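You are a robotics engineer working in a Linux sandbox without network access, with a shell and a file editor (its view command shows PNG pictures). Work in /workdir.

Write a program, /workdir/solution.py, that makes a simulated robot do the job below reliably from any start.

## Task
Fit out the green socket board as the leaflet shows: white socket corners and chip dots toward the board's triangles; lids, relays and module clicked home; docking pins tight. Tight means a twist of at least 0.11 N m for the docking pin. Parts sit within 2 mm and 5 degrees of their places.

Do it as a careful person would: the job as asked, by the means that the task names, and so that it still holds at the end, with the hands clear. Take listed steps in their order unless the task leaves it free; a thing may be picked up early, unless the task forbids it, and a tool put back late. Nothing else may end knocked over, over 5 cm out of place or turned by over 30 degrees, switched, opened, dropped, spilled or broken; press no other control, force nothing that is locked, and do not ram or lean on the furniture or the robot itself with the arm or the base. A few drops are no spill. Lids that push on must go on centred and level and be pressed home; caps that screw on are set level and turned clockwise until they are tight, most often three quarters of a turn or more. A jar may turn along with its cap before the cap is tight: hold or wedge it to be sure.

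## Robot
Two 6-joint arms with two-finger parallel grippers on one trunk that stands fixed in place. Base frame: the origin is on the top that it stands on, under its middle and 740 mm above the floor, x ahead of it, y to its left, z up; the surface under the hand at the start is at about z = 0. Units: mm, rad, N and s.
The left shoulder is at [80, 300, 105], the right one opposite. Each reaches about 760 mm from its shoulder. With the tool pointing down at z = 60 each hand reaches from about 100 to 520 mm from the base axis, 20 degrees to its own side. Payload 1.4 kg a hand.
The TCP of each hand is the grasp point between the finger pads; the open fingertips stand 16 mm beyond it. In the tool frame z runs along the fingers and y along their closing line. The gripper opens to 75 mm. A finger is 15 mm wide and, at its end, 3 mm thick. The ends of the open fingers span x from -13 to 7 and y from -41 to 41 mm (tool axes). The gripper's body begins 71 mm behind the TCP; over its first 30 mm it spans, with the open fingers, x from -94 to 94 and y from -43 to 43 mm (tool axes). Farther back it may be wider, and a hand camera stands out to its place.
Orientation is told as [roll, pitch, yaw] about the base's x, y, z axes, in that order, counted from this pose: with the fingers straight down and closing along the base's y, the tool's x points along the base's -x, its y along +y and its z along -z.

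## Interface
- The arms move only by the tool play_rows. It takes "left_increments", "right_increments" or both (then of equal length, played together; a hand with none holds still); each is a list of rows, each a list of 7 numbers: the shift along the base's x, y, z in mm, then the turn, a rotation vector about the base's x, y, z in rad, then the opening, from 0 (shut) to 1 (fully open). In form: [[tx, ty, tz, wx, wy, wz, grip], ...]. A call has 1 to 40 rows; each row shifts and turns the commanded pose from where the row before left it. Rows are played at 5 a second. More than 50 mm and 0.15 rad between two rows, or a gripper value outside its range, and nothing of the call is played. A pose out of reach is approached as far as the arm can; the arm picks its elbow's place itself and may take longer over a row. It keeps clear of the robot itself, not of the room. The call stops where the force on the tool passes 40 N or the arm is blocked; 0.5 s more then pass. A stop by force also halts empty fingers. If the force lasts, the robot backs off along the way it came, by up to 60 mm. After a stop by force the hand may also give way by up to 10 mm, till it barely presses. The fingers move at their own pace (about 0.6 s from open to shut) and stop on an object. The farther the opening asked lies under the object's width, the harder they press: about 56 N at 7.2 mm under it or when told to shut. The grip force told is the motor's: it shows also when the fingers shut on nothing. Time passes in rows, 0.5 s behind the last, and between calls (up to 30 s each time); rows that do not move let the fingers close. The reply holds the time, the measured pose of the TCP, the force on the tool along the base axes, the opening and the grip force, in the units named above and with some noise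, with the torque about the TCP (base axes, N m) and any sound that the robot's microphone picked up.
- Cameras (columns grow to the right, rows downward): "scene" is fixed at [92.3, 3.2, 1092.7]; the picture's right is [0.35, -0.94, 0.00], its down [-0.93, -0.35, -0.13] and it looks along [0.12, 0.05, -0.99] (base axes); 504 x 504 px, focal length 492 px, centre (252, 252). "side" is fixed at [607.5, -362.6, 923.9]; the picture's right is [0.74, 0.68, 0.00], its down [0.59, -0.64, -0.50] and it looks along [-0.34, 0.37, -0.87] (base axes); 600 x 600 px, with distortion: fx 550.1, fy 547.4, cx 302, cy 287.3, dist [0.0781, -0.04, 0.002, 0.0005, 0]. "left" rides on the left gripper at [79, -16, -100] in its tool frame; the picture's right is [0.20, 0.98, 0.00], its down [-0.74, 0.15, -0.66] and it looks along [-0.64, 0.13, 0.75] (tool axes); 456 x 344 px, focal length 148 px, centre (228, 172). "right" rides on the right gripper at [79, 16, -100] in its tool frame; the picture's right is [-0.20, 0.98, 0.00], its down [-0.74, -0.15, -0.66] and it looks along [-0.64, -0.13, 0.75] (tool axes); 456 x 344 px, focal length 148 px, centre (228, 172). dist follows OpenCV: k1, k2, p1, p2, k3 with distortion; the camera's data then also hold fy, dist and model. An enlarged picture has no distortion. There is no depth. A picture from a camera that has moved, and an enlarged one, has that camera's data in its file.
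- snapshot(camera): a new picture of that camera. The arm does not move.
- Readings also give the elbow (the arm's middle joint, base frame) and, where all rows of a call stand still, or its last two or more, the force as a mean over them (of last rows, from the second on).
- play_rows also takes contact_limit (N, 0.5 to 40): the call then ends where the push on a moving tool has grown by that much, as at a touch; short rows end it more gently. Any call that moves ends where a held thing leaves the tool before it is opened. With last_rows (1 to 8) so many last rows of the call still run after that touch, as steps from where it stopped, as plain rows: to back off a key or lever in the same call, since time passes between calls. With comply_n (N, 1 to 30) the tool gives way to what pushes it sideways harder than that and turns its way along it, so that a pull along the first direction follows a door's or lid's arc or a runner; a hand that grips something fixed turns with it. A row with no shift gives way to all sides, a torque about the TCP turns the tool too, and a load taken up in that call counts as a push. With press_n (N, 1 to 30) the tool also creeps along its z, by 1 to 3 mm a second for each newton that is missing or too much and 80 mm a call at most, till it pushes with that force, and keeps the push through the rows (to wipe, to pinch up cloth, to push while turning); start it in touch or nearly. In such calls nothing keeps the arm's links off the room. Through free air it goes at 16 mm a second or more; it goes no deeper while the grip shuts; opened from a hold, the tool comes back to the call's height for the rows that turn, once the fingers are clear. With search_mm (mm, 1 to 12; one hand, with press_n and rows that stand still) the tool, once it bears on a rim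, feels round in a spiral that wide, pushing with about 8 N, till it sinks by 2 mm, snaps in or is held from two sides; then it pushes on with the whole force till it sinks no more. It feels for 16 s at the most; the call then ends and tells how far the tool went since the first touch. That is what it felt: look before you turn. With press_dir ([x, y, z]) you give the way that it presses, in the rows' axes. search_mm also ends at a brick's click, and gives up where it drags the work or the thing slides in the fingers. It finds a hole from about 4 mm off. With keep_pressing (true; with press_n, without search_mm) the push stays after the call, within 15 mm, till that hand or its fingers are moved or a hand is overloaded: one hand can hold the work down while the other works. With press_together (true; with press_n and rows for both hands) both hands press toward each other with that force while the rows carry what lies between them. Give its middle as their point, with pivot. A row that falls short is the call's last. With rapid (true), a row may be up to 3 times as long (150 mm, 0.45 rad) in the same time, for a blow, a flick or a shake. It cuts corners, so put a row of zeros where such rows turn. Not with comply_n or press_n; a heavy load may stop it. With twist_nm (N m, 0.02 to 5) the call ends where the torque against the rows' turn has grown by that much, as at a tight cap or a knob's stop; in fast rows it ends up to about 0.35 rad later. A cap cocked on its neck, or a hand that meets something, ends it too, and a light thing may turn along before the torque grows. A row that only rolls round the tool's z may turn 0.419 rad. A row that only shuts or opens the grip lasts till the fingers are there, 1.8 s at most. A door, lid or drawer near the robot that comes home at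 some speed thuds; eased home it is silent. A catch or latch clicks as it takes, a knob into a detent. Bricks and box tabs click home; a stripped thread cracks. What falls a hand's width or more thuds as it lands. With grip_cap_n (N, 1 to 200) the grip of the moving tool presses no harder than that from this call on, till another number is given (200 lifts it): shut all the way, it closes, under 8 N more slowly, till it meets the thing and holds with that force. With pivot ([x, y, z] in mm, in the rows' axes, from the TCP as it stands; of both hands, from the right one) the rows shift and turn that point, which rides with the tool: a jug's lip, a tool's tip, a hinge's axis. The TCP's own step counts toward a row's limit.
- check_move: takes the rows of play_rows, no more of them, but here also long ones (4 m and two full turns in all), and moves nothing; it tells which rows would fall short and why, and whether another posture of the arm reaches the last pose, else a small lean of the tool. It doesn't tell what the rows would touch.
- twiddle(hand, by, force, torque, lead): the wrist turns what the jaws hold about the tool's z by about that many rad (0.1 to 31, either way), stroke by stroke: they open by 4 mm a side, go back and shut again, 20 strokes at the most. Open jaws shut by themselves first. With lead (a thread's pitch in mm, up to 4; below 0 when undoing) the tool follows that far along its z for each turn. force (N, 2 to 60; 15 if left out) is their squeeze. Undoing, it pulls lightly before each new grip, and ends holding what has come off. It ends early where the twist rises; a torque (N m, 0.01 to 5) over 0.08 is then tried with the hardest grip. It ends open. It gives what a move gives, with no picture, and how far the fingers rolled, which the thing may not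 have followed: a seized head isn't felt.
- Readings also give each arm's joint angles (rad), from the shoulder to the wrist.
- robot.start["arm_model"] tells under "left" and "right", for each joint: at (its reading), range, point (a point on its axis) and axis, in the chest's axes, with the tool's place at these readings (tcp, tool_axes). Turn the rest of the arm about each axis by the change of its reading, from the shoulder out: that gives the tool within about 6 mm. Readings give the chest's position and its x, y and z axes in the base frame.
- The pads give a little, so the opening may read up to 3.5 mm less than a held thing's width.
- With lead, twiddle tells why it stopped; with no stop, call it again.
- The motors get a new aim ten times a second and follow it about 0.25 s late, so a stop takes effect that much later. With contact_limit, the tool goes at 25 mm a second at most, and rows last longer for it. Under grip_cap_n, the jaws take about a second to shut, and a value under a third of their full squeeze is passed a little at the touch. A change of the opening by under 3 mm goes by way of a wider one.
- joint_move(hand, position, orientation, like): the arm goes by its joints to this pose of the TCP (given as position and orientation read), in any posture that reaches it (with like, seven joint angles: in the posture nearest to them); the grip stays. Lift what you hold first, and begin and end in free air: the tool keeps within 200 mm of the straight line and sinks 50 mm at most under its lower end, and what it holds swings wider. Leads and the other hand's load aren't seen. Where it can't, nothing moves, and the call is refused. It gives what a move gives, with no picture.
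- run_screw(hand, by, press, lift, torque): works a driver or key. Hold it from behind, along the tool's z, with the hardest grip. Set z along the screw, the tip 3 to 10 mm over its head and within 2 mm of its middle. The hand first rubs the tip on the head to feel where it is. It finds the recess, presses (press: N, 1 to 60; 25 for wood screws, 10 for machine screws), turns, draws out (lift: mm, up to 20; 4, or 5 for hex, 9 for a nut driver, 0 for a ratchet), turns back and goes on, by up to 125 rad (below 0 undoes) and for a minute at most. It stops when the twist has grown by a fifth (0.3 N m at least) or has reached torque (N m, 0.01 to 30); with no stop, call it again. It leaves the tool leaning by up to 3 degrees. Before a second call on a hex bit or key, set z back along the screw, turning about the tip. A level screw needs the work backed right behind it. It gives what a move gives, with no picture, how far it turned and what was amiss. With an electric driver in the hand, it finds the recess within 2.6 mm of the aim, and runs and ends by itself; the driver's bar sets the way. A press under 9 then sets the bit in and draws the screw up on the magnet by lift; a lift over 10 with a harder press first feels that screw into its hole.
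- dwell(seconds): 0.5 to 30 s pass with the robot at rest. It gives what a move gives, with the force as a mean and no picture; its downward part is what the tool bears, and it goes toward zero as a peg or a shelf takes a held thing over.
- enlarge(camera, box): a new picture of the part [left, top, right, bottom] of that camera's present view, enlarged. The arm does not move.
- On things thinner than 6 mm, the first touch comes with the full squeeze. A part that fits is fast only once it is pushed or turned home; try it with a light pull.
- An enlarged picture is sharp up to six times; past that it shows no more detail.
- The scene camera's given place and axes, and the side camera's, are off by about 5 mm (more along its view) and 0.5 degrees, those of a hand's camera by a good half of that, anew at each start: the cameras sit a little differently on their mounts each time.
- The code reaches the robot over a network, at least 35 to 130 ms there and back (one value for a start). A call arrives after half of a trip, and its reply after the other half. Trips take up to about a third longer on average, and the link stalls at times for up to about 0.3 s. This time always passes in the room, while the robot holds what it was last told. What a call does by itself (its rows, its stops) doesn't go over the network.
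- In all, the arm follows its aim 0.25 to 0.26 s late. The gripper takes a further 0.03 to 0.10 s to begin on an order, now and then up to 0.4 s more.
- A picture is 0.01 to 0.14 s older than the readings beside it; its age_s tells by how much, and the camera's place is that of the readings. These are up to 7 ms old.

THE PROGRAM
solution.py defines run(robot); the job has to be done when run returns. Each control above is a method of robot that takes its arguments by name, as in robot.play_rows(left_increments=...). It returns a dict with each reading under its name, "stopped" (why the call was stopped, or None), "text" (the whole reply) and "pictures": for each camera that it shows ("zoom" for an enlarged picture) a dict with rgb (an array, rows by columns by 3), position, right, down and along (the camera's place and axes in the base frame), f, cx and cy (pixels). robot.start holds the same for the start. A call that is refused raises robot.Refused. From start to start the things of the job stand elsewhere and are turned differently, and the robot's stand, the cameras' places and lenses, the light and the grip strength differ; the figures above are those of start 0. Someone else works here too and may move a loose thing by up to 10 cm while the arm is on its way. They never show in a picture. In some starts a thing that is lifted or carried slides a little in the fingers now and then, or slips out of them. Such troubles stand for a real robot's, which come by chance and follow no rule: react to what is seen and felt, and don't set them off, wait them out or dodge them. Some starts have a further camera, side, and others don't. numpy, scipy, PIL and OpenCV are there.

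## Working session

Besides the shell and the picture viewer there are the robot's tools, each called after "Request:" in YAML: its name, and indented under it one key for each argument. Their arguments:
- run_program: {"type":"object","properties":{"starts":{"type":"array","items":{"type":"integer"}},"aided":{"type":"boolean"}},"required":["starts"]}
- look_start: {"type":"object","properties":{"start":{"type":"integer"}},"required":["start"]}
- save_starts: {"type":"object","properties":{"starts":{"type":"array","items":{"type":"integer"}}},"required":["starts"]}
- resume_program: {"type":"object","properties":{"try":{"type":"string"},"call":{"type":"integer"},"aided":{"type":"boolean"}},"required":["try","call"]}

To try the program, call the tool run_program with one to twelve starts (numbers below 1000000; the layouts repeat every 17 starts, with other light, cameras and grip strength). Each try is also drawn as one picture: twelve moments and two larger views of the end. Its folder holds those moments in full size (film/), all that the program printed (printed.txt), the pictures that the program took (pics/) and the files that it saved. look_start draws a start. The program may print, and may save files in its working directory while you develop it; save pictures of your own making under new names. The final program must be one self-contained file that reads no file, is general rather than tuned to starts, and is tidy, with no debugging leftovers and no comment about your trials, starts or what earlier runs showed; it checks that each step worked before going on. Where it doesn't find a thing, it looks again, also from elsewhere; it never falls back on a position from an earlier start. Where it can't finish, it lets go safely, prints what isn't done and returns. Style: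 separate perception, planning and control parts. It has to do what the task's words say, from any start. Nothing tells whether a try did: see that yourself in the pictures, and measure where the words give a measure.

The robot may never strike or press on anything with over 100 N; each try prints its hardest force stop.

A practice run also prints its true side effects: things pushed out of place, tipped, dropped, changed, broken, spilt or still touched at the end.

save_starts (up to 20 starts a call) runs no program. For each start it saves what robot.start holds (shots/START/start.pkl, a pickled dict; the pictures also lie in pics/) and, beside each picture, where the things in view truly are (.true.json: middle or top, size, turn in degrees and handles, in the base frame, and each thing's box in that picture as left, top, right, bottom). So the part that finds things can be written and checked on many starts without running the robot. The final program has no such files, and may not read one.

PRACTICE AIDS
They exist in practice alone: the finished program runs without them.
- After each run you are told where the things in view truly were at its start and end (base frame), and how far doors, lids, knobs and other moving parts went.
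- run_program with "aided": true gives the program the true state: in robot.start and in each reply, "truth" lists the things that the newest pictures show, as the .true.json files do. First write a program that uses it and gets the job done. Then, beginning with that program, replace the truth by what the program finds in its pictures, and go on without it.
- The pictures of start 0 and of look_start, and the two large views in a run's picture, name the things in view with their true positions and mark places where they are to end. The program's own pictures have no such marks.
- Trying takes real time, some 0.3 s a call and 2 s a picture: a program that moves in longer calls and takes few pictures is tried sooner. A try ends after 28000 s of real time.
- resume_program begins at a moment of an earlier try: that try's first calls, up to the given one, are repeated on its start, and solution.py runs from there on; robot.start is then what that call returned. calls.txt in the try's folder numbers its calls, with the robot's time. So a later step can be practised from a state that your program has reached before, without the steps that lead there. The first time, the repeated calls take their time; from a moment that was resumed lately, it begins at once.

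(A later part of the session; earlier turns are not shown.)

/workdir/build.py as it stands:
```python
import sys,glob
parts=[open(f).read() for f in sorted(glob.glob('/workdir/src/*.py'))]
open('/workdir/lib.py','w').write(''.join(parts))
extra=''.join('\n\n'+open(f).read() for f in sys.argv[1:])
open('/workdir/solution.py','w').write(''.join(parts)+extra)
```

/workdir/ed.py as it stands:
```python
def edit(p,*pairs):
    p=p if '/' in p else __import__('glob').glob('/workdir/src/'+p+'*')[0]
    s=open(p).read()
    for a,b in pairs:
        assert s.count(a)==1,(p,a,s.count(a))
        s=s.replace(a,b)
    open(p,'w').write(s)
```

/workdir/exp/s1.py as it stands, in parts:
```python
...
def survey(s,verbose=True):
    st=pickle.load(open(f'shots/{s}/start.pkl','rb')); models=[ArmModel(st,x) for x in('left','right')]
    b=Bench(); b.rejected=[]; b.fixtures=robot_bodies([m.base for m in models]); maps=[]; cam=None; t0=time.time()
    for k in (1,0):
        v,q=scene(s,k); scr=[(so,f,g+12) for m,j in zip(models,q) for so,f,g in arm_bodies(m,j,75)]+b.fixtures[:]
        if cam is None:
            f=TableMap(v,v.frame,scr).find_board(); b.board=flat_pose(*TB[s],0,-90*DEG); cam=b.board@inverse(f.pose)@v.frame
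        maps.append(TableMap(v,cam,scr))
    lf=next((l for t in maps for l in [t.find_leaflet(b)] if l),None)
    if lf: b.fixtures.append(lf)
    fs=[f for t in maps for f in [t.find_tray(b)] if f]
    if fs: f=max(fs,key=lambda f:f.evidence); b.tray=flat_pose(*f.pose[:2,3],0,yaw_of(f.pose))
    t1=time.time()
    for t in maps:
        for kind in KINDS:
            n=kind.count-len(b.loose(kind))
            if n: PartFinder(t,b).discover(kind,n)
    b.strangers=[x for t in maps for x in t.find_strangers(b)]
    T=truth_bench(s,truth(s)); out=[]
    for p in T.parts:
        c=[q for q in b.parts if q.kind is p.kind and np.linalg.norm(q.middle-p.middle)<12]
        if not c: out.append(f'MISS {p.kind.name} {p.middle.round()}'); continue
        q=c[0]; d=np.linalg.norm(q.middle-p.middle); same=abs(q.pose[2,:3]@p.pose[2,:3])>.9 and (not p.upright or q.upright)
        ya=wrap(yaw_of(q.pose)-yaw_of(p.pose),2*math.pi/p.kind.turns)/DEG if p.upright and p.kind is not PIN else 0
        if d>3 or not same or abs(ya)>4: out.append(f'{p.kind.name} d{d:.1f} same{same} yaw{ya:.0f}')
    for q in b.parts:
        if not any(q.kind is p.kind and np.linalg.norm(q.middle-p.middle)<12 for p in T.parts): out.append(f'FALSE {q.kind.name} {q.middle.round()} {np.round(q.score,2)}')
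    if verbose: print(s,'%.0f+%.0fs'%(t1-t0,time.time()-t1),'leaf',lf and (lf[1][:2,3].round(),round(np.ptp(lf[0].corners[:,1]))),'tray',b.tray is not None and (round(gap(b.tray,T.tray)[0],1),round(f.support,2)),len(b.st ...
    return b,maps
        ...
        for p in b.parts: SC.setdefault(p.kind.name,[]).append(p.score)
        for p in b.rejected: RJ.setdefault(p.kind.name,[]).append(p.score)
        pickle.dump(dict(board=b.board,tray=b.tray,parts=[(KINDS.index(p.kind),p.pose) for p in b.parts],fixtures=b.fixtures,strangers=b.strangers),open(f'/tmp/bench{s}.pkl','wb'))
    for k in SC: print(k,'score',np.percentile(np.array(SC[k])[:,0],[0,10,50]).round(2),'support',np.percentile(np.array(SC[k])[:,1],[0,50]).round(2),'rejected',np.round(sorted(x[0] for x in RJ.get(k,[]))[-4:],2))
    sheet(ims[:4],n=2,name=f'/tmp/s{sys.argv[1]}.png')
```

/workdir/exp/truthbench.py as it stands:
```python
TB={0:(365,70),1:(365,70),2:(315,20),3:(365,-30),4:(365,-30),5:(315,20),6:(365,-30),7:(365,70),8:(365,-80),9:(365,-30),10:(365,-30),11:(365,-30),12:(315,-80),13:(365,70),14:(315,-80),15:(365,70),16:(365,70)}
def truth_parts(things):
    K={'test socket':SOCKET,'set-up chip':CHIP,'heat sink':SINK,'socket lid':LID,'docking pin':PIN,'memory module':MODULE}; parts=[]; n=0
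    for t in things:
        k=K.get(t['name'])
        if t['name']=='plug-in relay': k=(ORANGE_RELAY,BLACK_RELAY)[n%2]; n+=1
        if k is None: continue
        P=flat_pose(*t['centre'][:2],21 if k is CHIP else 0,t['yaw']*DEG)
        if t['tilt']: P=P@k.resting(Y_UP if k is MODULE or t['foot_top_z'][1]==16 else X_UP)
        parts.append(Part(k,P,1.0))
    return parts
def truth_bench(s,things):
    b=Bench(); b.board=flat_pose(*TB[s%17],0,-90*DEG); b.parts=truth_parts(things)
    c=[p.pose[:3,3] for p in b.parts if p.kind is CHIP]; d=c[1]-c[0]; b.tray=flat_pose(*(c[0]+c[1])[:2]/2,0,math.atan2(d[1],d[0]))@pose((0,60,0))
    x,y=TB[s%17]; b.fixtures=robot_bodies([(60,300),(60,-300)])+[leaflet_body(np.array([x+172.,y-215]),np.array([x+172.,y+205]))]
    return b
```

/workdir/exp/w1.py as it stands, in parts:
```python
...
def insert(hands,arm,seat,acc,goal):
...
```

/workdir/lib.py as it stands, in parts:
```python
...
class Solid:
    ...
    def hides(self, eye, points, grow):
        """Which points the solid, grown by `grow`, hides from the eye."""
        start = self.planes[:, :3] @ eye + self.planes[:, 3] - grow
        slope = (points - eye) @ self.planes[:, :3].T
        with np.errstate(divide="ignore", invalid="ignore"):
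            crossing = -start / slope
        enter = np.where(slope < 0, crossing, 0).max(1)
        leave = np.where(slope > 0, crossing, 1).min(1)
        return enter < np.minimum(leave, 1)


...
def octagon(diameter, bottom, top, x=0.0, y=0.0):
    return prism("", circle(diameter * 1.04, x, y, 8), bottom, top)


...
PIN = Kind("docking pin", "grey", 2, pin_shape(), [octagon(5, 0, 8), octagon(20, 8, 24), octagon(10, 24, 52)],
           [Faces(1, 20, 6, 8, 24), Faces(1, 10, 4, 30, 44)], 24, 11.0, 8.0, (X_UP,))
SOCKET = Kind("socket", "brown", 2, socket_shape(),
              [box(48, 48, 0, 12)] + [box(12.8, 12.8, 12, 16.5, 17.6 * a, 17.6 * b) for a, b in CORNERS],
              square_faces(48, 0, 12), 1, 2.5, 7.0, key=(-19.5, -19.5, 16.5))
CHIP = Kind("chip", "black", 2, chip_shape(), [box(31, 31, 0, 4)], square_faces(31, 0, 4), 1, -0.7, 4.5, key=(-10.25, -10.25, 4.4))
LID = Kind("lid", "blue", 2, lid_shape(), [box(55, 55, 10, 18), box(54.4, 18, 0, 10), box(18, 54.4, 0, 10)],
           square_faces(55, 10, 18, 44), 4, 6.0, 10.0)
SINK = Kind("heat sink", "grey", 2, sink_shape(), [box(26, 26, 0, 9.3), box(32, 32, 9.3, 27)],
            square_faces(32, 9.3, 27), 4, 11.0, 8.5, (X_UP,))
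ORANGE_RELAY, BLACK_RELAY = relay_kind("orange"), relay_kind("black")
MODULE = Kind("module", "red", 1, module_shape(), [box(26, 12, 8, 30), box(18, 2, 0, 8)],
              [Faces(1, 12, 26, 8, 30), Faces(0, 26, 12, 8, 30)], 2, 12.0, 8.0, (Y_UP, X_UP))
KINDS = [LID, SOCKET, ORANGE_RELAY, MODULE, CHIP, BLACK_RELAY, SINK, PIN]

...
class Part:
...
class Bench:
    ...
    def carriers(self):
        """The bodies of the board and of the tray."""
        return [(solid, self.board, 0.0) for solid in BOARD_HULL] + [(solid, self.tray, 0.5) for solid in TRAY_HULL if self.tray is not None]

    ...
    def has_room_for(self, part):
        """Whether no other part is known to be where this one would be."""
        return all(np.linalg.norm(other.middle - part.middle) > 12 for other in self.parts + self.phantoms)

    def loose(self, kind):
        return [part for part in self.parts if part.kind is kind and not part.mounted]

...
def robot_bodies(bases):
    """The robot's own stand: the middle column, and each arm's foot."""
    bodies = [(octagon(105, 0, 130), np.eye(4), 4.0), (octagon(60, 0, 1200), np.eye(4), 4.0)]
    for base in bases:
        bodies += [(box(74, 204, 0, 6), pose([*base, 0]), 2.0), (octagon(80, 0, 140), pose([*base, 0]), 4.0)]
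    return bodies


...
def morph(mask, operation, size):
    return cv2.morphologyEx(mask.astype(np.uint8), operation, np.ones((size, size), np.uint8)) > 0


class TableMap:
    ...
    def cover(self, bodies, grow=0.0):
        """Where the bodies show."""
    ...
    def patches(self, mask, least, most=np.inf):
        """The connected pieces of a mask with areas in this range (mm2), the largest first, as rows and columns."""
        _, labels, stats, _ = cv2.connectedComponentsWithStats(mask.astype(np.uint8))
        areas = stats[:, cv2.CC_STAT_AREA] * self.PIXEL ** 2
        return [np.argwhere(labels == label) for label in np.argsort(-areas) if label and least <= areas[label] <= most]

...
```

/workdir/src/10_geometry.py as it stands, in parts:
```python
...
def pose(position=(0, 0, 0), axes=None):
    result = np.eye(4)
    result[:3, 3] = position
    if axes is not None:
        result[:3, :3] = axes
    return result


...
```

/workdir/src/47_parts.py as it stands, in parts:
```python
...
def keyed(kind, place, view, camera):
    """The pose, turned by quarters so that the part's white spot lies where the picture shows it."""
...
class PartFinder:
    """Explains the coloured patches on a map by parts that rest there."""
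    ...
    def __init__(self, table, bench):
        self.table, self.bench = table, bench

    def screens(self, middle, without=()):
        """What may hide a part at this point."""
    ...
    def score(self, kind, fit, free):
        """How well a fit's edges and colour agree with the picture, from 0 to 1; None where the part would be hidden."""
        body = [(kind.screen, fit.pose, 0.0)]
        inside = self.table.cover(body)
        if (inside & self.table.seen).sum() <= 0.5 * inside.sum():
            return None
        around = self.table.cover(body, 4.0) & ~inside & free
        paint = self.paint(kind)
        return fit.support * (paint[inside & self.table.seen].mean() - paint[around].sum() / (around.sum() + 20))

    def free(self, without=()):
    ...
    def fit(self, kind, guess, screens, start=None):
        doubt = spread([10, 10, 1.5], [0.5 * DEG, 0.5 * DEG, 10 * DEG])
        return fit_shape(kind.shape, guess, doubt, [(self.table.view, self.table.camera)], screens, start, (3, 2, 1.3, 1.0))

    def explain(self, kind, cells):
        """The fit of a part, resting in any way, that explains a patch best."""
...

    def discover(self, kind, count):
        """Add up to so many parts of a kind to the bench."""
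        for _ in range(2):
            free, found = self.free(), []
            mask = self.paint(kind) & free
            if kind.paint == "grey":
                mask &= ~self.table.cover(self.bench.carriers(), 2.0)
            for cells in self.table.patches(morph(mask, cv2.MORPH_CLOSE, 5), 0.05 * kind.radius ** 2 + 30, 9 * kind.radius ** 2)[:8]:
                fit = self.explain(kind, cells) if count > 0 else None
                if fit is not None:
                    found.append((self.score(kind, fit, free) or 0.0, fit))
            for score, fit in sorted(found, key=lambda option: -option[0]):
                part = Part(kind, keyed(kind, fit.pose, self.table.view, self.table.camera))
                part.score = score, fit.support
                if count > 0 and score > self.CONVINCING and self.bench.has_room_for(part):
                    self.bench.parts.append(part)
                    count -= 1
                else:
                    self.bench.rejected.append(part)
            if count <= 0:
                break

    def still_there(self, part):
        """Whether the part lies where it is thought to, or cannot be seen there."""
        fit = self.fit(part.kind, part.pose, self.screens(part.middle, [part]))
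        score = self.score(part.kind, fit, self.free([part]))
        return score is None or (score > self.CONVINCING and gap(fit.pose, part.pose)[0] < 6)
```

View /tmp/s8.png

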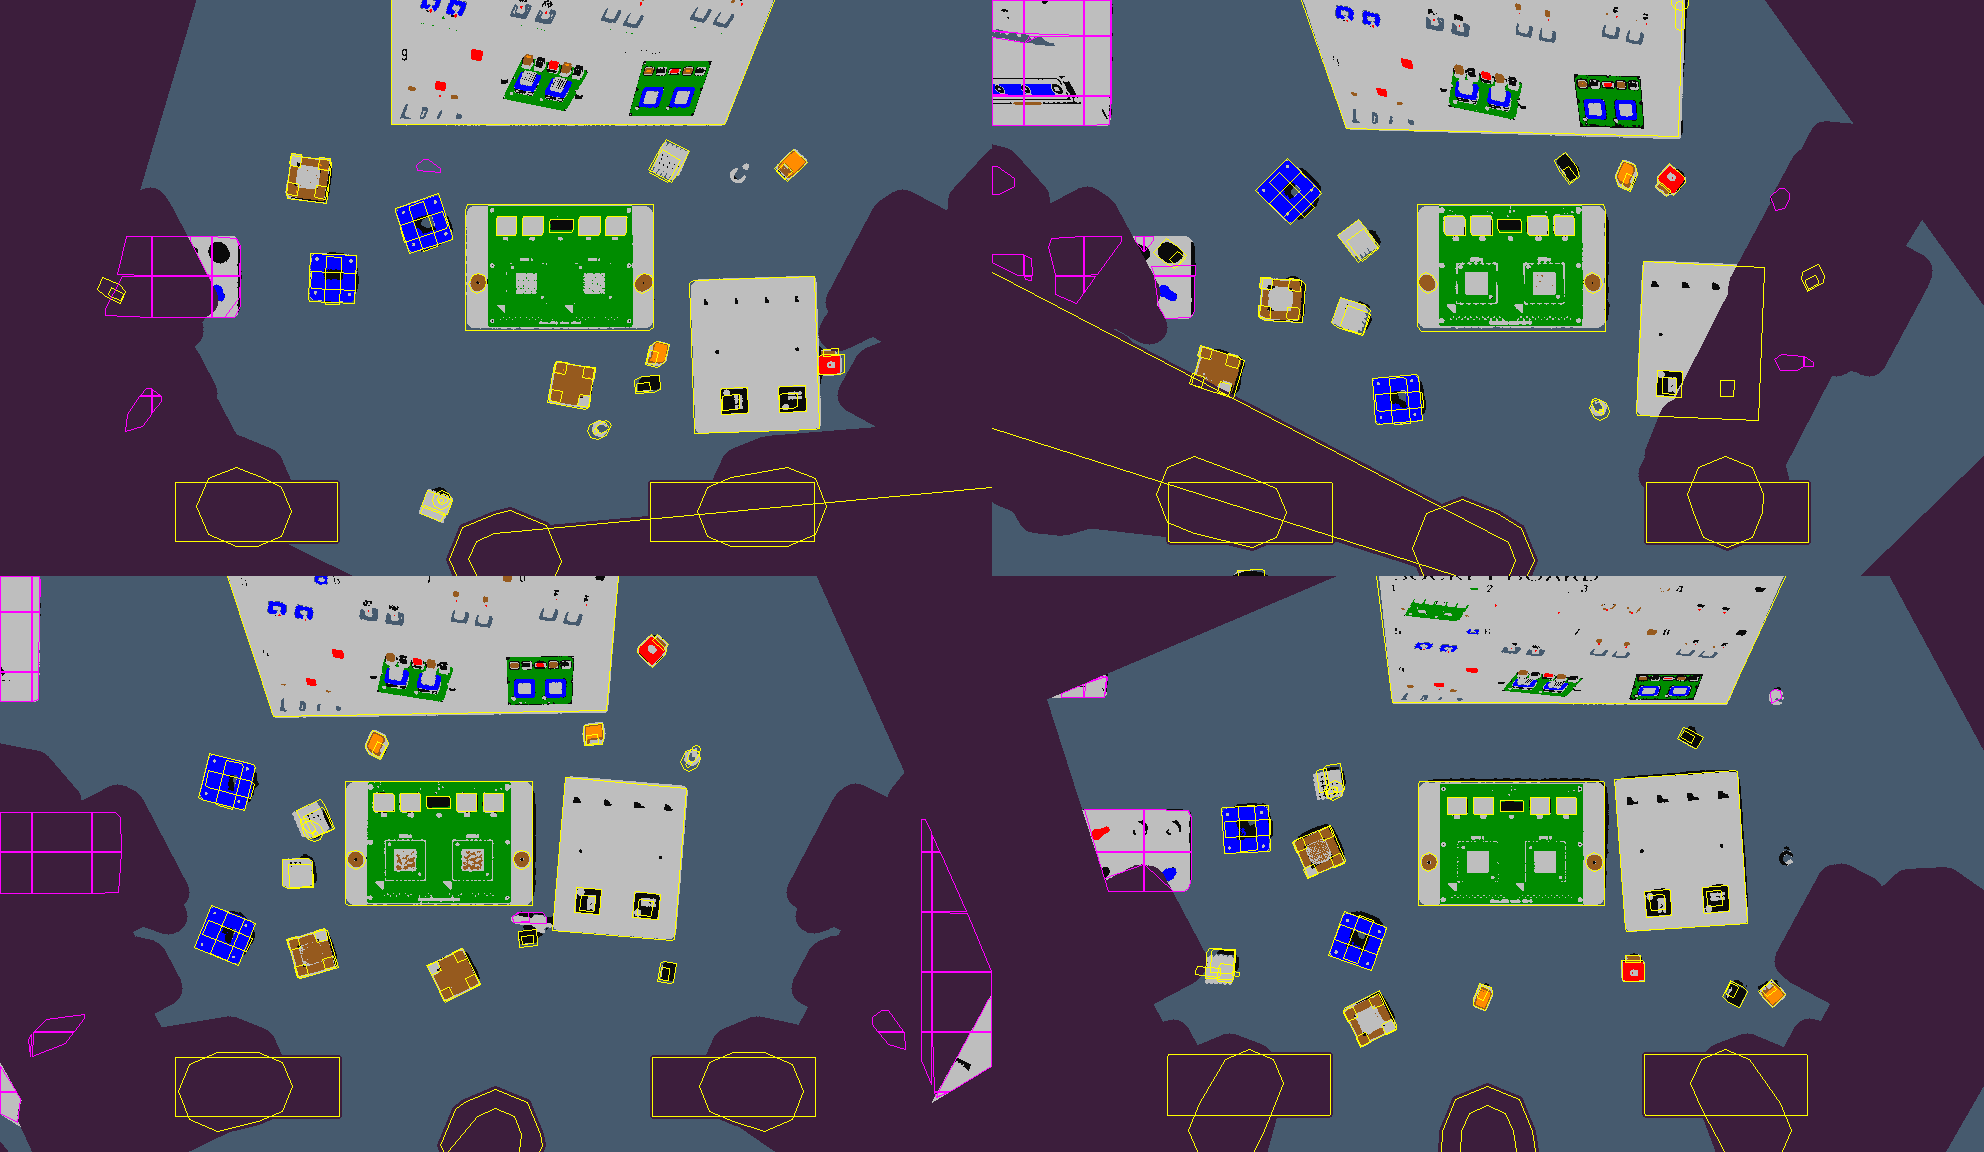

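```bash
cd /workdir && python3 - <<'EOF'
import sys; sys.path.insert(0,'/workdir')
from ed import edit
edit('25_',('''        slope = (points - eye) @ self.planes[:, :3].T
        with np.errstate(divide="ignore", invalid="ignore"):
            crossing = -start / slope
''','''        slope = (points - eye) @ self.planes[:, :3].T + 1e-9
        crossing = -start / slope
'''))
edit('38_',("octagon(60, 0, 1200)","octagon(60, 0, 400)"))
edit('47_',('''        around = self.table.cover(body, 4.0) & ~inside & free
        paint = self.paint(kind)
        return fit.support * (paint[inside & self.table.seen].mean() - paint[around].sum() / (around.sum() + 20))
''','''        around, paint = self.table.cover(body, 7.0) & ~self.table.cover(body, 2.0) & free, self.paint(kind)
        clutter = np.where(self.carried, paint & (kind.paint != "grey") & ~self.table.paints["green"], self.table.things)
        return fit.support * (paint[inside & self.table.seen].mean() - clutter[around].sum() / (around.sum() + 20))
'''),('''        self.table, self.bench = table, bench
''','''        self.table, self.bench = table, bench
        self.carried = table.cover(bench.carriers(), 2.0)
'''))
s=open('src/47_parts.py').read()
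a=s.index('    def discover'); b=s.index('    def still_there')
s=s[:a]+'''    def candidates(self, kinds):
        """Parts of these look-alike kinds, the most convincing first, for the patches that nothing explains yet."""
        free, found = self.free(), []
        mask = np.any([self.paint(kind) for kind in kinds], 0) & free & ~self.table.paints["green"]
        if kinds[0].paint == "grey":
            mask &= ~self.carried
        for cells in self.table.patches(morph(mask, cv2.MORPH_CLOSE, 5), 40 if PIN in kinds else 120, 7000)[:10]:
            fits = [(fit, kind) for kind in kinds for fit in [self.explain(kind, cells)] if fit is not None]
            scored = [(self.score(kind, fit, free) or 0.0, fit, kind) for fit, kind in fits]
            self.bench.rejected += [(kind.name, score, fit.pose[:3, 3]) for score, fit, kind in scored if score <= self.CONVINCING]
            scored = [option for option in scored if option[0] > self.CONVINCING]
            found += sorted(scored, key=lambda option: -option[0] * option[1].length)[:1]
        found.sort(key=lambda option: -option[0])
        parts = [Part(kind, keyed(kind, fit.pose, self.table.view, self.table.camera)) for _, fit, kind in found]
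        for p, o in zip(parts, found): p.score = o[0], o[1].support
        return parts

    def discover(self, missing):
        """Add to the bench the parts that it lacks; `missing` tells how many of a kind."""
        for family in LOOK_ALIKES:
            added = True
            while added and any(missing(kind) > 0 for kind in family):
                added = False
                for part in self.candidates([kind for kind in family if missing(kind) > 0]):
                    if missing(part.kind) > 0 and self.bench.has_room_for(part):
                        self.bench.parts.append(part)
                        added = True
                    else:
                        self.bench.rejected.append((part.kind.name, part.score[0], part.middle))

'''+s[b:]
open('src/47_parts.py','w').write(s)
edit('35_',("KINDS = [LID, SOCKET, ORANGE_RELAY, MODULE, CHIP, BLACK_RELAY, SINK, PIN]","LOOK_ALIKES = [(LID,), (SOCKET, ORANGE_RELAY), (MODULE,), (CHIP, BLACK_RELAY), (SINK, PIN)]\nKINDS = [kind for family in LOOK_ALIKES for kind in family]"))
edit('exp/s1.py',('''        for kind in KINDS:
            n=kind.count-len(b.loose(kind))
            if n: PartFinder(t,b).discover(kind,n)
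''','''        PartFinder(t,b).discover(lambda kind:kind.count-len(b.loose(kind)))
'''),("RJ.setdefault(p.kind.name,[]).append(p.score)","RJ.setdefault(p[0],[]).append((round(p[1],2),s,*p[2].round().astype(int).tolist()))"),("np.round(sorted(x[0] for x in RJ.get(k,[]))[-4:],2)","[tuple(map(float,x)) for x in sorted(RJ.get(k,[]))[-3:]]"))
EOF
python3 build.py && (./py exp/s1.py 8 11 13 4 0 1 2 3 5 > /tmp/a.txt & ./py exp/s1.py 6 7 9 10 12 14 15 16 > /tmp/b.txt; wait; cat /tmp/a.txt /tmp/b.txt)
```

```text
8 3+32s leaf (array([550., -81.]), 421) tray (np.float64(2.0), np.float64(0.81)) 15 ['heat sink d5.6 sameTrue yaw1', 'MISS chip [ 198. -366.   23.]', 'MISS black relay [ 124. -335.    8.]', 'module d3.5 sameTrue yaw0', 'FALSE chip [419. -72.  29.] [0.56 0.6 ]', 'FALSE black relay [ 201. -356.   37.] [0.3  0.59]']
11 3+42s leaf (array([540., -29.]), 419) tray (np.float64(1.3), np.float64(0.91)) 35 ['MISS chip [ 214. -300.   23.]', 'MISS docking pin [ 246. -384.   10.]', 'MISS black relay [ 447. -365.   16.]', 'FALSE chip [418. -38.  29.] [0.53 0.6 ]', 'FALSE black relay [-29. 286.   8.] [0.35 0.51]', 'FALSE docking pin [ 693. -241.   10.] [0.51 0.55]']
13 3+36s leaf (array([532.,  71.]), 421) tray (np.float64(1.5), np.float64(0.84)) 40 ['heat sink d6.0 sameTrue yaw-0', 'MISS docking pin [267. -45.  10.]', 'FALSE docking pin [ 38. 606.  26.] [0.12 0.39]']
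4 3+34s leaf (array([540., -91.]), 421) tray (np.float64(0.8), np.float64(0.75)) 12 ['heat sink d5.1 sameTrue yaw-0', 'heat sink d5.8 sameTrue yaw0']
0 2+32s leaf (array([548.,  71.]), 421) tray (np.float64(0.9), np.float64(0.78)) 32 ['MISS chip [ 305. -132.   23.]', 'MISS heat sink [534. 399.  14.]', 'MISS docking pin [141. 128.  26.]', 'FALSE chip [420.  63.  29.] [0.53 0.55]', 'FALSE heat sink [533. 386.  13.] [0.17 0.54]', 'FALSE docking pin [ 37. 557.  26.] [0.14 0.41]']
1 3+28s leaf (array([549.,  70.]), 422) tray (np.float64(0.5), np.float64(0.9)) 29 ['heat sink d11.3 sameFalse yaw1', 'MISS docking pin [ 326. -334.   26.]', 'FALSE docking pin [413. 137.  26.] [0.49 0.5 ]']
2 2+29s leaf (array([504.,  39.]), 420) tray (np.float64(1.8), np.float64(0.9)) 27 ['MISS socket [174. 380.   8.]', 'heat sink d3.5 sameFalse yaw-1', 'MISS chip [ 255. -254.   23.]', 'heat sink d6.0 sameTrue yaw0', 'MISS docking pin [ 379. -375.   26.]', 'FALSE socket [290. -20.  25.] [0.11 0.56]', 'FALSE chip [366.  28.  29.] [0.53 0.58]', 'FALSE docking pin [ 698. -241.   10.] [0.56 0.66]']
3 2+25s leaf (array([550., -31.]), 421) tray (np.float64(1.3), np.float64(0.9)) 12 ['heat sink d5.2 sameTrue yaw0', 'MISS chip [ 306. -297.   23.]', 'heat sink d4.2 sameFalse yaw13', 'MISS lid [256. 324.   9.]', 'MISS orange relay [ 395. -450.   16.]', 'module d7.9 sameTrue yaw0', 'FALSE lid [260. 626.   9.] [0.13 0.28]', 'FALSE orange relay [ 396. -462.    8.] [0.32 0.79]', 'FALSE chip [418. -22.  29.] [0.56 0.62]']
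5 3+42s leaf (array([500.,  19.]), 421) tray (np.float64(0.7), np.float64(0.75)) 49 []
lid score [0.13 0.57 0.62] support [0.28 0.78] rejected [(-0.12, 8.0, 333.0, 350.0, 0.0), (-0.1, 11.0, 329.0, 397.0, 0.0), (0.0, 3.0, 258.0, 312.0, 18.0)]
socket score [0.11 0.31 0.55] support [0.56 0.74] rejected [(0.1, 2.0, 290.0, 64.0, 26.0), (0.13, 0.0, 341.0, 111.0, 25.0), (0.14, 0.0, 341.0, 28.0, 25.0)]
orange relay score [0.29 0.31 0.36] support [0.62 0.72] rejected [(0.0, 13.0, 337.0, 169.0, 24.0), (0.0, 13.0, 338.0, 32.0, 17.0), (0.0, 13.0, 338.0, 113.0, 17.0)]
module score [0.35 0.38 0.45] support [0.71 0.76] rejected []
chip score [0.49 0.5  0.51] support [0.55 0.78] rejected [(0.5, 5.0, 370.0, 13.0, 29.0), (0.5, 13.0, 416.0, 62.0, 29.0), (0.53, 8.0, 198.0, -366.0, 23.0)]
black relay score [0.3  0.34 0.5 ] support [0.51 0.7 ] rejected [(0.26, 5.0, 359.0, 22.0, 43.0), (0.5, 1.0, 506.0, -99.0, 16.0), (0.53, 4.0, 497.0, -252.0, 16.0)]
heat sink score [0.17 0.36 0.56] support [0.54 0.7 ] rejected [(0.28, 4.0, 561.0, 498.0, 16.0), (0.36, 13.0, 367.0, -36.0, 13.0), (0.52, 11.0, 693.0, -234.0, 14.0)]
docking pin score [0.12 0.17 0.27] support [0.39 0.64] rejected [(0.25, 11.0, 402.0, -147.0, 10.0), (0.28, 11.0, 399.0, 145.0, 10.0), (0.29, 11.0, -22.0, 292.0, 26.0)]
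6 3+39s leaf (array([545., -34.]), 422) tray (np.float64(1.7), np.float64(0.82)) 36 ['MISS chip [ 318. -212.   23.]', 'heat sink d6.0 sameTrue yaw-0', 'MISS black relay [ 376. -362.   16.]', 'FALSE chip [ 384. -372.    2.] [0.59 0.78]', 'FALSE black relay [ 310. -199.   36.] [0.29 0.62]']
7 3+36s leaf (array([550.,  70.]), 421) tray (np.float64(1.1), np.float64(0.9)) 30 ['heat sink d6.3 sameTrue yaw1']
9 2+28s leaf (array([528.,  21.]), 422) tray (np.float64(1.1), np.float64(0.87)) 3 ['MISS chip [ 319. -307.   23.]', 'FALSE chip [417. -22.  29.] [0.48 0.52]']
10 3+31s leaf (array([550., -30.]), 422) tray (np.float64(1.4), np.float64(0.82)) 17 ['MISS chip [ 305. -232.   23.]', 'heat sink d5.4 sameTrue yaw-0', 'MISS docking pin [ 382. -424.   26.]', 'FALSE chip [420. -22.  29.] [0.58 0.63]', 'FALSE docking pin [ 393. -430.   10.] [0.14 0.56]']
12 2+26s leaf (array([500., -80.]), 421) tray (np.float64(1.6), np.float64(0.88)) 30 ['MISS chip [ 209. -298.   23.]', 'MISS heat sink [260.  89.  14.]', 'FALSE chip [369. -72.  29.] [0.55 0.6 ]', 'FALSE heat sink [272.  87.  16.] [0.37 0.73]']
14 2+36s leaf (array([491., -55.]), 420) tray (np.float64(0.9), np.float64(0.92)) 56 ['MISS chip [ 255. -354.   23.]', 'MISS orange relay [ 178. -367.   16.]', 'MISS black relay [ 245. -429.   16.]', 'FALSE chip [369. -87.  29.] [0.55 0.61]', 'FALSE black relay [ 651. -255.   15.] [0.11 0.53]']
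15 2+21s leaf (array([542.,  46.]), 423) tray (np.float64(1.1), np.float64(0.81)) 20 ['heat sink d6.3 sameTrue yaw-0', 'MISS chip [ 280. -212.   23.]', 'heat sink d5.1 sameTrue yaw-1', 'FALSE chip [417.  62.  29.] [0.53 0.57]']
16 3+28s leaf (array([542., 145.]), 421) tray (np.float64(0.4), np.float64(0.77)) 16 ['heat sink d5.9 sameTrue yaw0', 'MISS chip [ 305. -204.   23.]', 'MISS docking pin [ 172. -139.   26.]', 'MISS orange relay [114. -19.  15.]', 'FALSE chip [410.  72.  29.] [0.52 0.54]', 'FALSE docking pin [438. -15.  26.] [0.2  0.42]']
lid score [0.59 0.59 0.6 ] support [0.75 0.79] rejected [(0.0, 6.0, 596.0, 576.0, 0.0), (0.0, 16.0, 329.0, 497.0, 0.0), (0.0, 16.0, 329.0, 497.0, 0.0)]
socket score [0.25 0.32 0.54] support [0.67 0.75] rejected [(0.12, 14.0, 289.0, -40.0, 26.0), (0.14, 10.0, 341.0, -70.0, 25.0), (0.2, 10.0, 340.0, 14.0, 25.0)]
orange relay score [0.31 0.35 0.38] support [0.63 0.71] rejected [(0.0, 16.0, 349.0, -36.0, 55.0), (0.0, 16.0, 351.0, 170.0, 24.0), (0.01, 6.0, 332.0, 70.0, 24.0)]
module score [0.35 0.4  0.45] support [0.7  0.75] rejected [(-0.35, 16.0, 390.0, 577.0, 6.0)]
chip score [0.45 0.48 0.52] support [0.52 0.75] rejected [(0.48, 16.0, 429.0, 5.0, 2.0), (0.51, 7.0, 419.0, 62.0, 29.0), (0.52, 12.0, 209.0, -298.0, 23.0)]
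black relay score [0.11 0.35 0.48] support [0.53 0.69] rejected [(0.11, 7.0, 206.0, 112.0, 8.0), (0.18, 7.0, 512.0, 144.0, 16.0), (0.24, 6.0, 399.0, -28.0, 33.0)]
heat sink score [0.37 0.42 0.55] support [0.6  0.76] rejected [(0.26, 9.0, 385.0, 382.0, 16.0), (0.28, 14.0, 373.0, -188.0, 13.0), (0.33, 14.0, 317.0, -183.0, 13.0)]
docking pin score [0.14 0.21 0.23] support [0.42 0.64] rejected [(0.07, 16.0, 183.0, -138.0, 0.0), (0.09, 14.0, 148.0, -3.0, 10.0), (0.1, 7.0, 217.0, 123.0, 10.0)]
```

```bash
cd /workdir && wc -l src/*.py exp/*.py && cat src/00_head.py src/10_geometry.py src/20_camera.py
```

```text
    10 src/00_head.py
   144 src/10_geometry.py
    69 src/20_camera.py
   148 src/25_shapes.py
   137 src/30_fit.py
   195 src/35_models.py
    99 src/38_bench.py
    51 src/40_arm_model.py
   122 src/45_table.py
   113 src/47_parts.py
    38 src/50_closeups.py
    75 src/60_clearance.py
    96 src/62_routes.py
   117 src/64_grasps.py
   206 src/66_planner.py
   121 src/70_arm.py
    98 src/72_hands.py
    68 exp/base0.py
    20 exp/cal.py
    45 exp/cal2.py
    45 exp/cal3.py
    34 exp/cal4.py
    11 exp/cal5.py
    29 exp/col.py
    21 exp/e1.py
    32 exp/e2.py
    55 exp/e3.py
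     6 exp/e4.py
    12 exp/e5.py
    23 exp/e6.py
    51 exp/h.py
    15 exp/k1.py
    10 exp/k2.py
    37 exp/m_board.py
    17 exp/m_fing.py
    59 exp/m_parts.py
    37 exp/mv.py
    23 exp/mv2.py
    35 exp/mv3.py
    28 exp/mvb.py
    20 exp/plan1.py
    25 exp/plan2.py
    51 exp/s1.py
    16 exp/truthbench.py
     8 exp/v1.py
   100 exp/w1.py
  2772 total
import itertools
import math
from dataclasses import dataclass, field, replace
from functools import cached_property, lru_cache

import cv2
import numpy as np
from scipy import ndimage
from scipy.optimize import least_squares
from scipy.spatial.transform import Rotation


# ======================================================================
# Geometry: poses are 4 x 4 matrices, lengths are mm, angles are rad
# ======================================================================

EX, EY, EZ = np.eye(3)
DEG = math.pi / 180
TOOL_DOWN = np.diag([-1.0, 1.0, -1.0])


def rotation(vector):
    return cv2.Rodrigues(np.asarray(vector, float))[0]


def rotation_vector(matrix):
    return Rotation.from_matrix(matrix[:3, :3]).as_rotvec()


def pose(position=(0, 0, 0), axes=None):
    result = np.eye(4)
    result[:3, 3] = position
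    if axes is not None:
        result[:3, :3] = axes
    return result


def turn(axis, angle):
    return pose(axes=rotation(np.asarray(axis, float) * angle))


def flat_pose(x, y, z, yaw):
    return pose((x, y, z), rotation(EZ * yaw))


def inverse(frame):
    return pose(-frame[:3, :3].T @ frame[:3, 3], frame[:3, :3].T)


def transform(frame, points):
    return np.asarray(points, float) @ frame[:3, :3].T + frame[:3, 3]


def shifted(frame, offset):
    return pose(frame[:3, 3] + offset, frame[:3, :3])


def yaw_of(frame):
    return math.atan2(frame[1, 0] - frame[0, 1], frame[0, 0] + frame[1, 1])


def unit(vector):
    vector = np.asarray(vector, float)
    return vector / np.maximum(np.linalg.norm(vector, axis=-1, keepdims=True), 1e-12)


def nearest_axis(direction):
    """The axis, with its sign, that is nearest to a direction."""
    number = np.abs(direction).argmax()
    return tuple(int(x) for x in np.eye(3)[number] * np.sign(direction[number]))


def wrap(angle, period=2 * math.pi):
    return (angle + period / 2) % period - period / 2


def difference(start, goal):
    """The shift and the rotation vector, in the common frame, from one pose to another."""
    return goal[:3, 3] - start[:3, 3], rotation_vector(goal[:3, :3] @ start[:3, :3].T)


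def gap(start, goal):
    shift, spin = difference(start, goal)
    return np.linalg.norm(shift), np.linalg.norm(spin)


def between(start, goal, share):
    shift, spin = difference(start, goal)
    return pose(start[:3, 3] + share * shift, rotation(share * spin) @ start[:3, :3])


class Kinematics:
    """One arm: a turning base, three parallel joints, a sideways joint and a roll."""

    MOVING = [0, 1, 3, 4, 5, 6]

    def __init__(self, model, chest):
        self.at = np.array(model["at"])[self.MOVING]
        self.limits = np.array(model["range"])[self.MOVING]
        self.points = transform(chest, np.array(model["point"])[self.MOVING])
        self.axes = unit(np.array(model["axis"])[self.MOVING] @ chest[:3, :3].T)
        self.tool = chest @ pose(model["tcp"], Rotation.from_matrix(np.array(model["tool_axes"]).T).as_matrix())
        self.stand = np.eye(4)
        base, shoulder, elbow, wrist, _, roll = self.points
        self.base = base[:2]
        self.forward = unit(np.cross(self.axes[1], EZ))
        self.centre = roll + self.axes[5] * ((self.points[4] - roll) @ self.axes[5])
        self.centre_in_tool = transform(inverse(self.tool), self.centre)
        self.shoulder, self.upper, self.fore, self.hand = (
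            complex(v @ self.forward, v[2]) for v in
            (shoulder - np.append(self.base, 0), elbow - shoulder, wrist - elbow, self.centre - wrist))

    def chain(self, joints):
        """The tool's pose, and a point on each joint's axis with that axis, at these joint angles."""
        frame, points, axes = self.stand, [], []
        for point, axis, angle in zip(self.points, self.axes, joints - self.at):
            points.append(transform(frame, point))
            axes.append(frame[:3, :3] @ axis)
            spin = rotation(axis * angle)
            frame = frame @ pose(point - spin @ point, spin)
        return frame @ self.tool, np.array(points), np.array(axes)

    def solve(self, tool):
        """The joint angles for a tool pose, with the elbow up; None where the arm is too short."""
        tool = inverse(self.stand) @ tool
        centre = transform(tool, self.centre_in_tool)
        offset = centre[:2] - self.base
        heading = wrap(math.atan2(offset[1], offset[0]) - math.atan2(self.forward[1], self.forward[0]))
        change = rotation(-EZ * heading) @ tool[:3, :3] @ self.tool[:3, :3].T
        frame = np.column_stack([self.forward, self.axes[1], EZ])
        roll_axis = frame.T @ change @ self.axes[5]
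        rest = frame.T @ self.axes[5]
        sign = math.copysign(1, rest[2])
        pitch = math.atan2(sign * roll_axis[0], sign * roll_axis[2]) - math.atan2(sign * rest[0], sign * rest[2])
        side = (math.asin(rest[1]) - math.asin(np.clip(roll_axis[1], -1, 1))) * sign * (self.axes[4] @ self.forward)
        left = rotation(-self.axes[4] * side) @ rotation(-self.axes[1] * pitch) @ change
        across = unit(np.cross(self.axes[5], self.forward))
        roll = math.atan2(np.cross(across, left @ across) @ self.axes[5], across @ left @ across)
        wrist = complex(np.hypot(*offset), centre[2]) - self.hand * np.exp(-1j * pitch) - self.shoulder
        cosine = (abs(wrist) ** 2 + abs(self.upper) ** 2 - abs(self.fore) ** 2) / (2 * abs(wrist) * abs(self.upper))
        if abs(cosine) >= 1:
            return None
        upper = wrist / abs(wrist) * abs(self.upper) * np.exp(1j * math.acos(cosine))
        lift, bend = -np.angle(upper / self.upper), -np.angle((wrist - upper) / self.fore)
        return self.at + np.array([heading * self.axes[0][2], lift, bend - lift, pitch - bend, side, roll])

    def margin(self, tool):
        """How far (rad) the joint nearest to its end stays from it; below zero out of reach."""
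        joints = self.solve(tool)
        if joints is None:
            return -1.0
        room = np.minimum(joints - self.limits[:, 0], self.limits[:, 1] - joints)
        room[2] = min(room[2], (joints[2] - 0.45) / 2)
        return room.min()


# ======================================================================
# Perception: pictures
# ======================================================================

class View:
    """A picture with the camera's model. `frame` is the camera's pose as the robot reads it."""

    def __init__(self, picture):
        self.rgb = np.ascontiguousarray(picture["rgb"], np.uint8)
        self.height, self.width = self.rgb.shape[:2]
        axes = np.column_stack([picture["right"], picture["down"], picture["along"]])
        self.frame = pose(picture["position"], Rotation.from_matrix(axes).as_matrix())
        self.focal = np.array([picture["f"], picture.get("fy", picture["f"])], float)
        self.centre = np.array([picture["cx"], picture["cy"]], float) - 0.5
        self.distortion = np.array(picture["dist"], float) if picture.get("dist") is not None else None

    def project(self, points):
        """Pixels of points that are given in the camera's frame."""
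        points = np.asarray(points, float)
        flat = points[..., :2] / np.maximum(points[..., 2:], 1e-3)
        if self.distortion is not None:
            k1, k2, p1, p2, k3 = self.distortion
            x, y = flat[..., 0], flat[..., 1]
            r2 = np.minimum(x * x + y * y, 1.5)
            gain = 1 + r2 * (k1 + r2 * (k2 + r2 * k3))
            flat = np.stack([x * gain + 2 * p1 * x * y + p2 * (r2 + 2 * x * x),
                             y * gain + 2 * p2 * x * y + p1 * (r2 + 2 * y * y)], -1)
        return flat * self.focal + self.centre

    def rays(self, pixels):
        """Directions, in the camera's frame, of the pixels of an undistorted picture."""
        flat = (np.asarray(pixels, float) - self.centre) / self.focal
        return np.concatenate([flat, np.ones_like(flat[..., :1])], -1)

    def contains(self, pixels, border=0):
        return ((pixels[..., 0] >= border) & (pixels[..., 0] <= self.width - 1 - border)
                & (pixels[..., 1] >= border) & (pixels[..., 1] <= self.height - 1 - border))

    @cached_property
    def smooth(self):
        """The colours, lightly blurred, on a scale that gives dark things more contrast."""
        return cv2.GaussianBlur(np.sqrt(self.rgb.astype(np.float32) + 12) * 20, (0, 0), 0.6)

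    @cached_property
    def faint(self):
        """The slope at which an edge starts to stand out of the picture's grain."""
        slope = np.linalg.norm(self.smooth[:, 2:] - self.smooth[:, :-2], axis=2) / 2
        return 1.5 + 1.5 * float(np.percentile(slope, 35))

    @cached_property
    def _fields(self):
        small = cv2.resize(self.smooth, None, fx=0.5, fy=0.5, interpolation=cv2.INTER_AREA)
        across, down = (cv2.Sobel(small, cv2.CV_32F, *order) / 8 for order in ((1, 0), (0, 1)))
        whole = (across * across + down * down).sum(2)
        signed, either = [None] * 16, []
        for sector in range(8):
            slope = across * math.cos(sector * math.pi / 8) + down * math.sin(sector * math.pi / 8)
            power = (slope * slope).sum(2)
            strength = (power / (whole + 1e-3)) ** 4 * power / (power + 4 * self.faint ** 2)
            rising = slope.sum(2) > 0
            signed[sector], signed[sector + 8] = strength * rising, strength * ~rising
            either.append(strength)
        return np.array([cv2.GaussianBlur(layer, (0, 0), 0.8) for layer in signed + either])

    def edge_fields(self, border):
        """Half-size maps of edge strength by direction: 16 that rise in brightness, then 8 of either sign."""
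        return np.pad(self._fields, ((0, 0), (border, border + 1), (border, border + 1)), constant_values=0.05)
```

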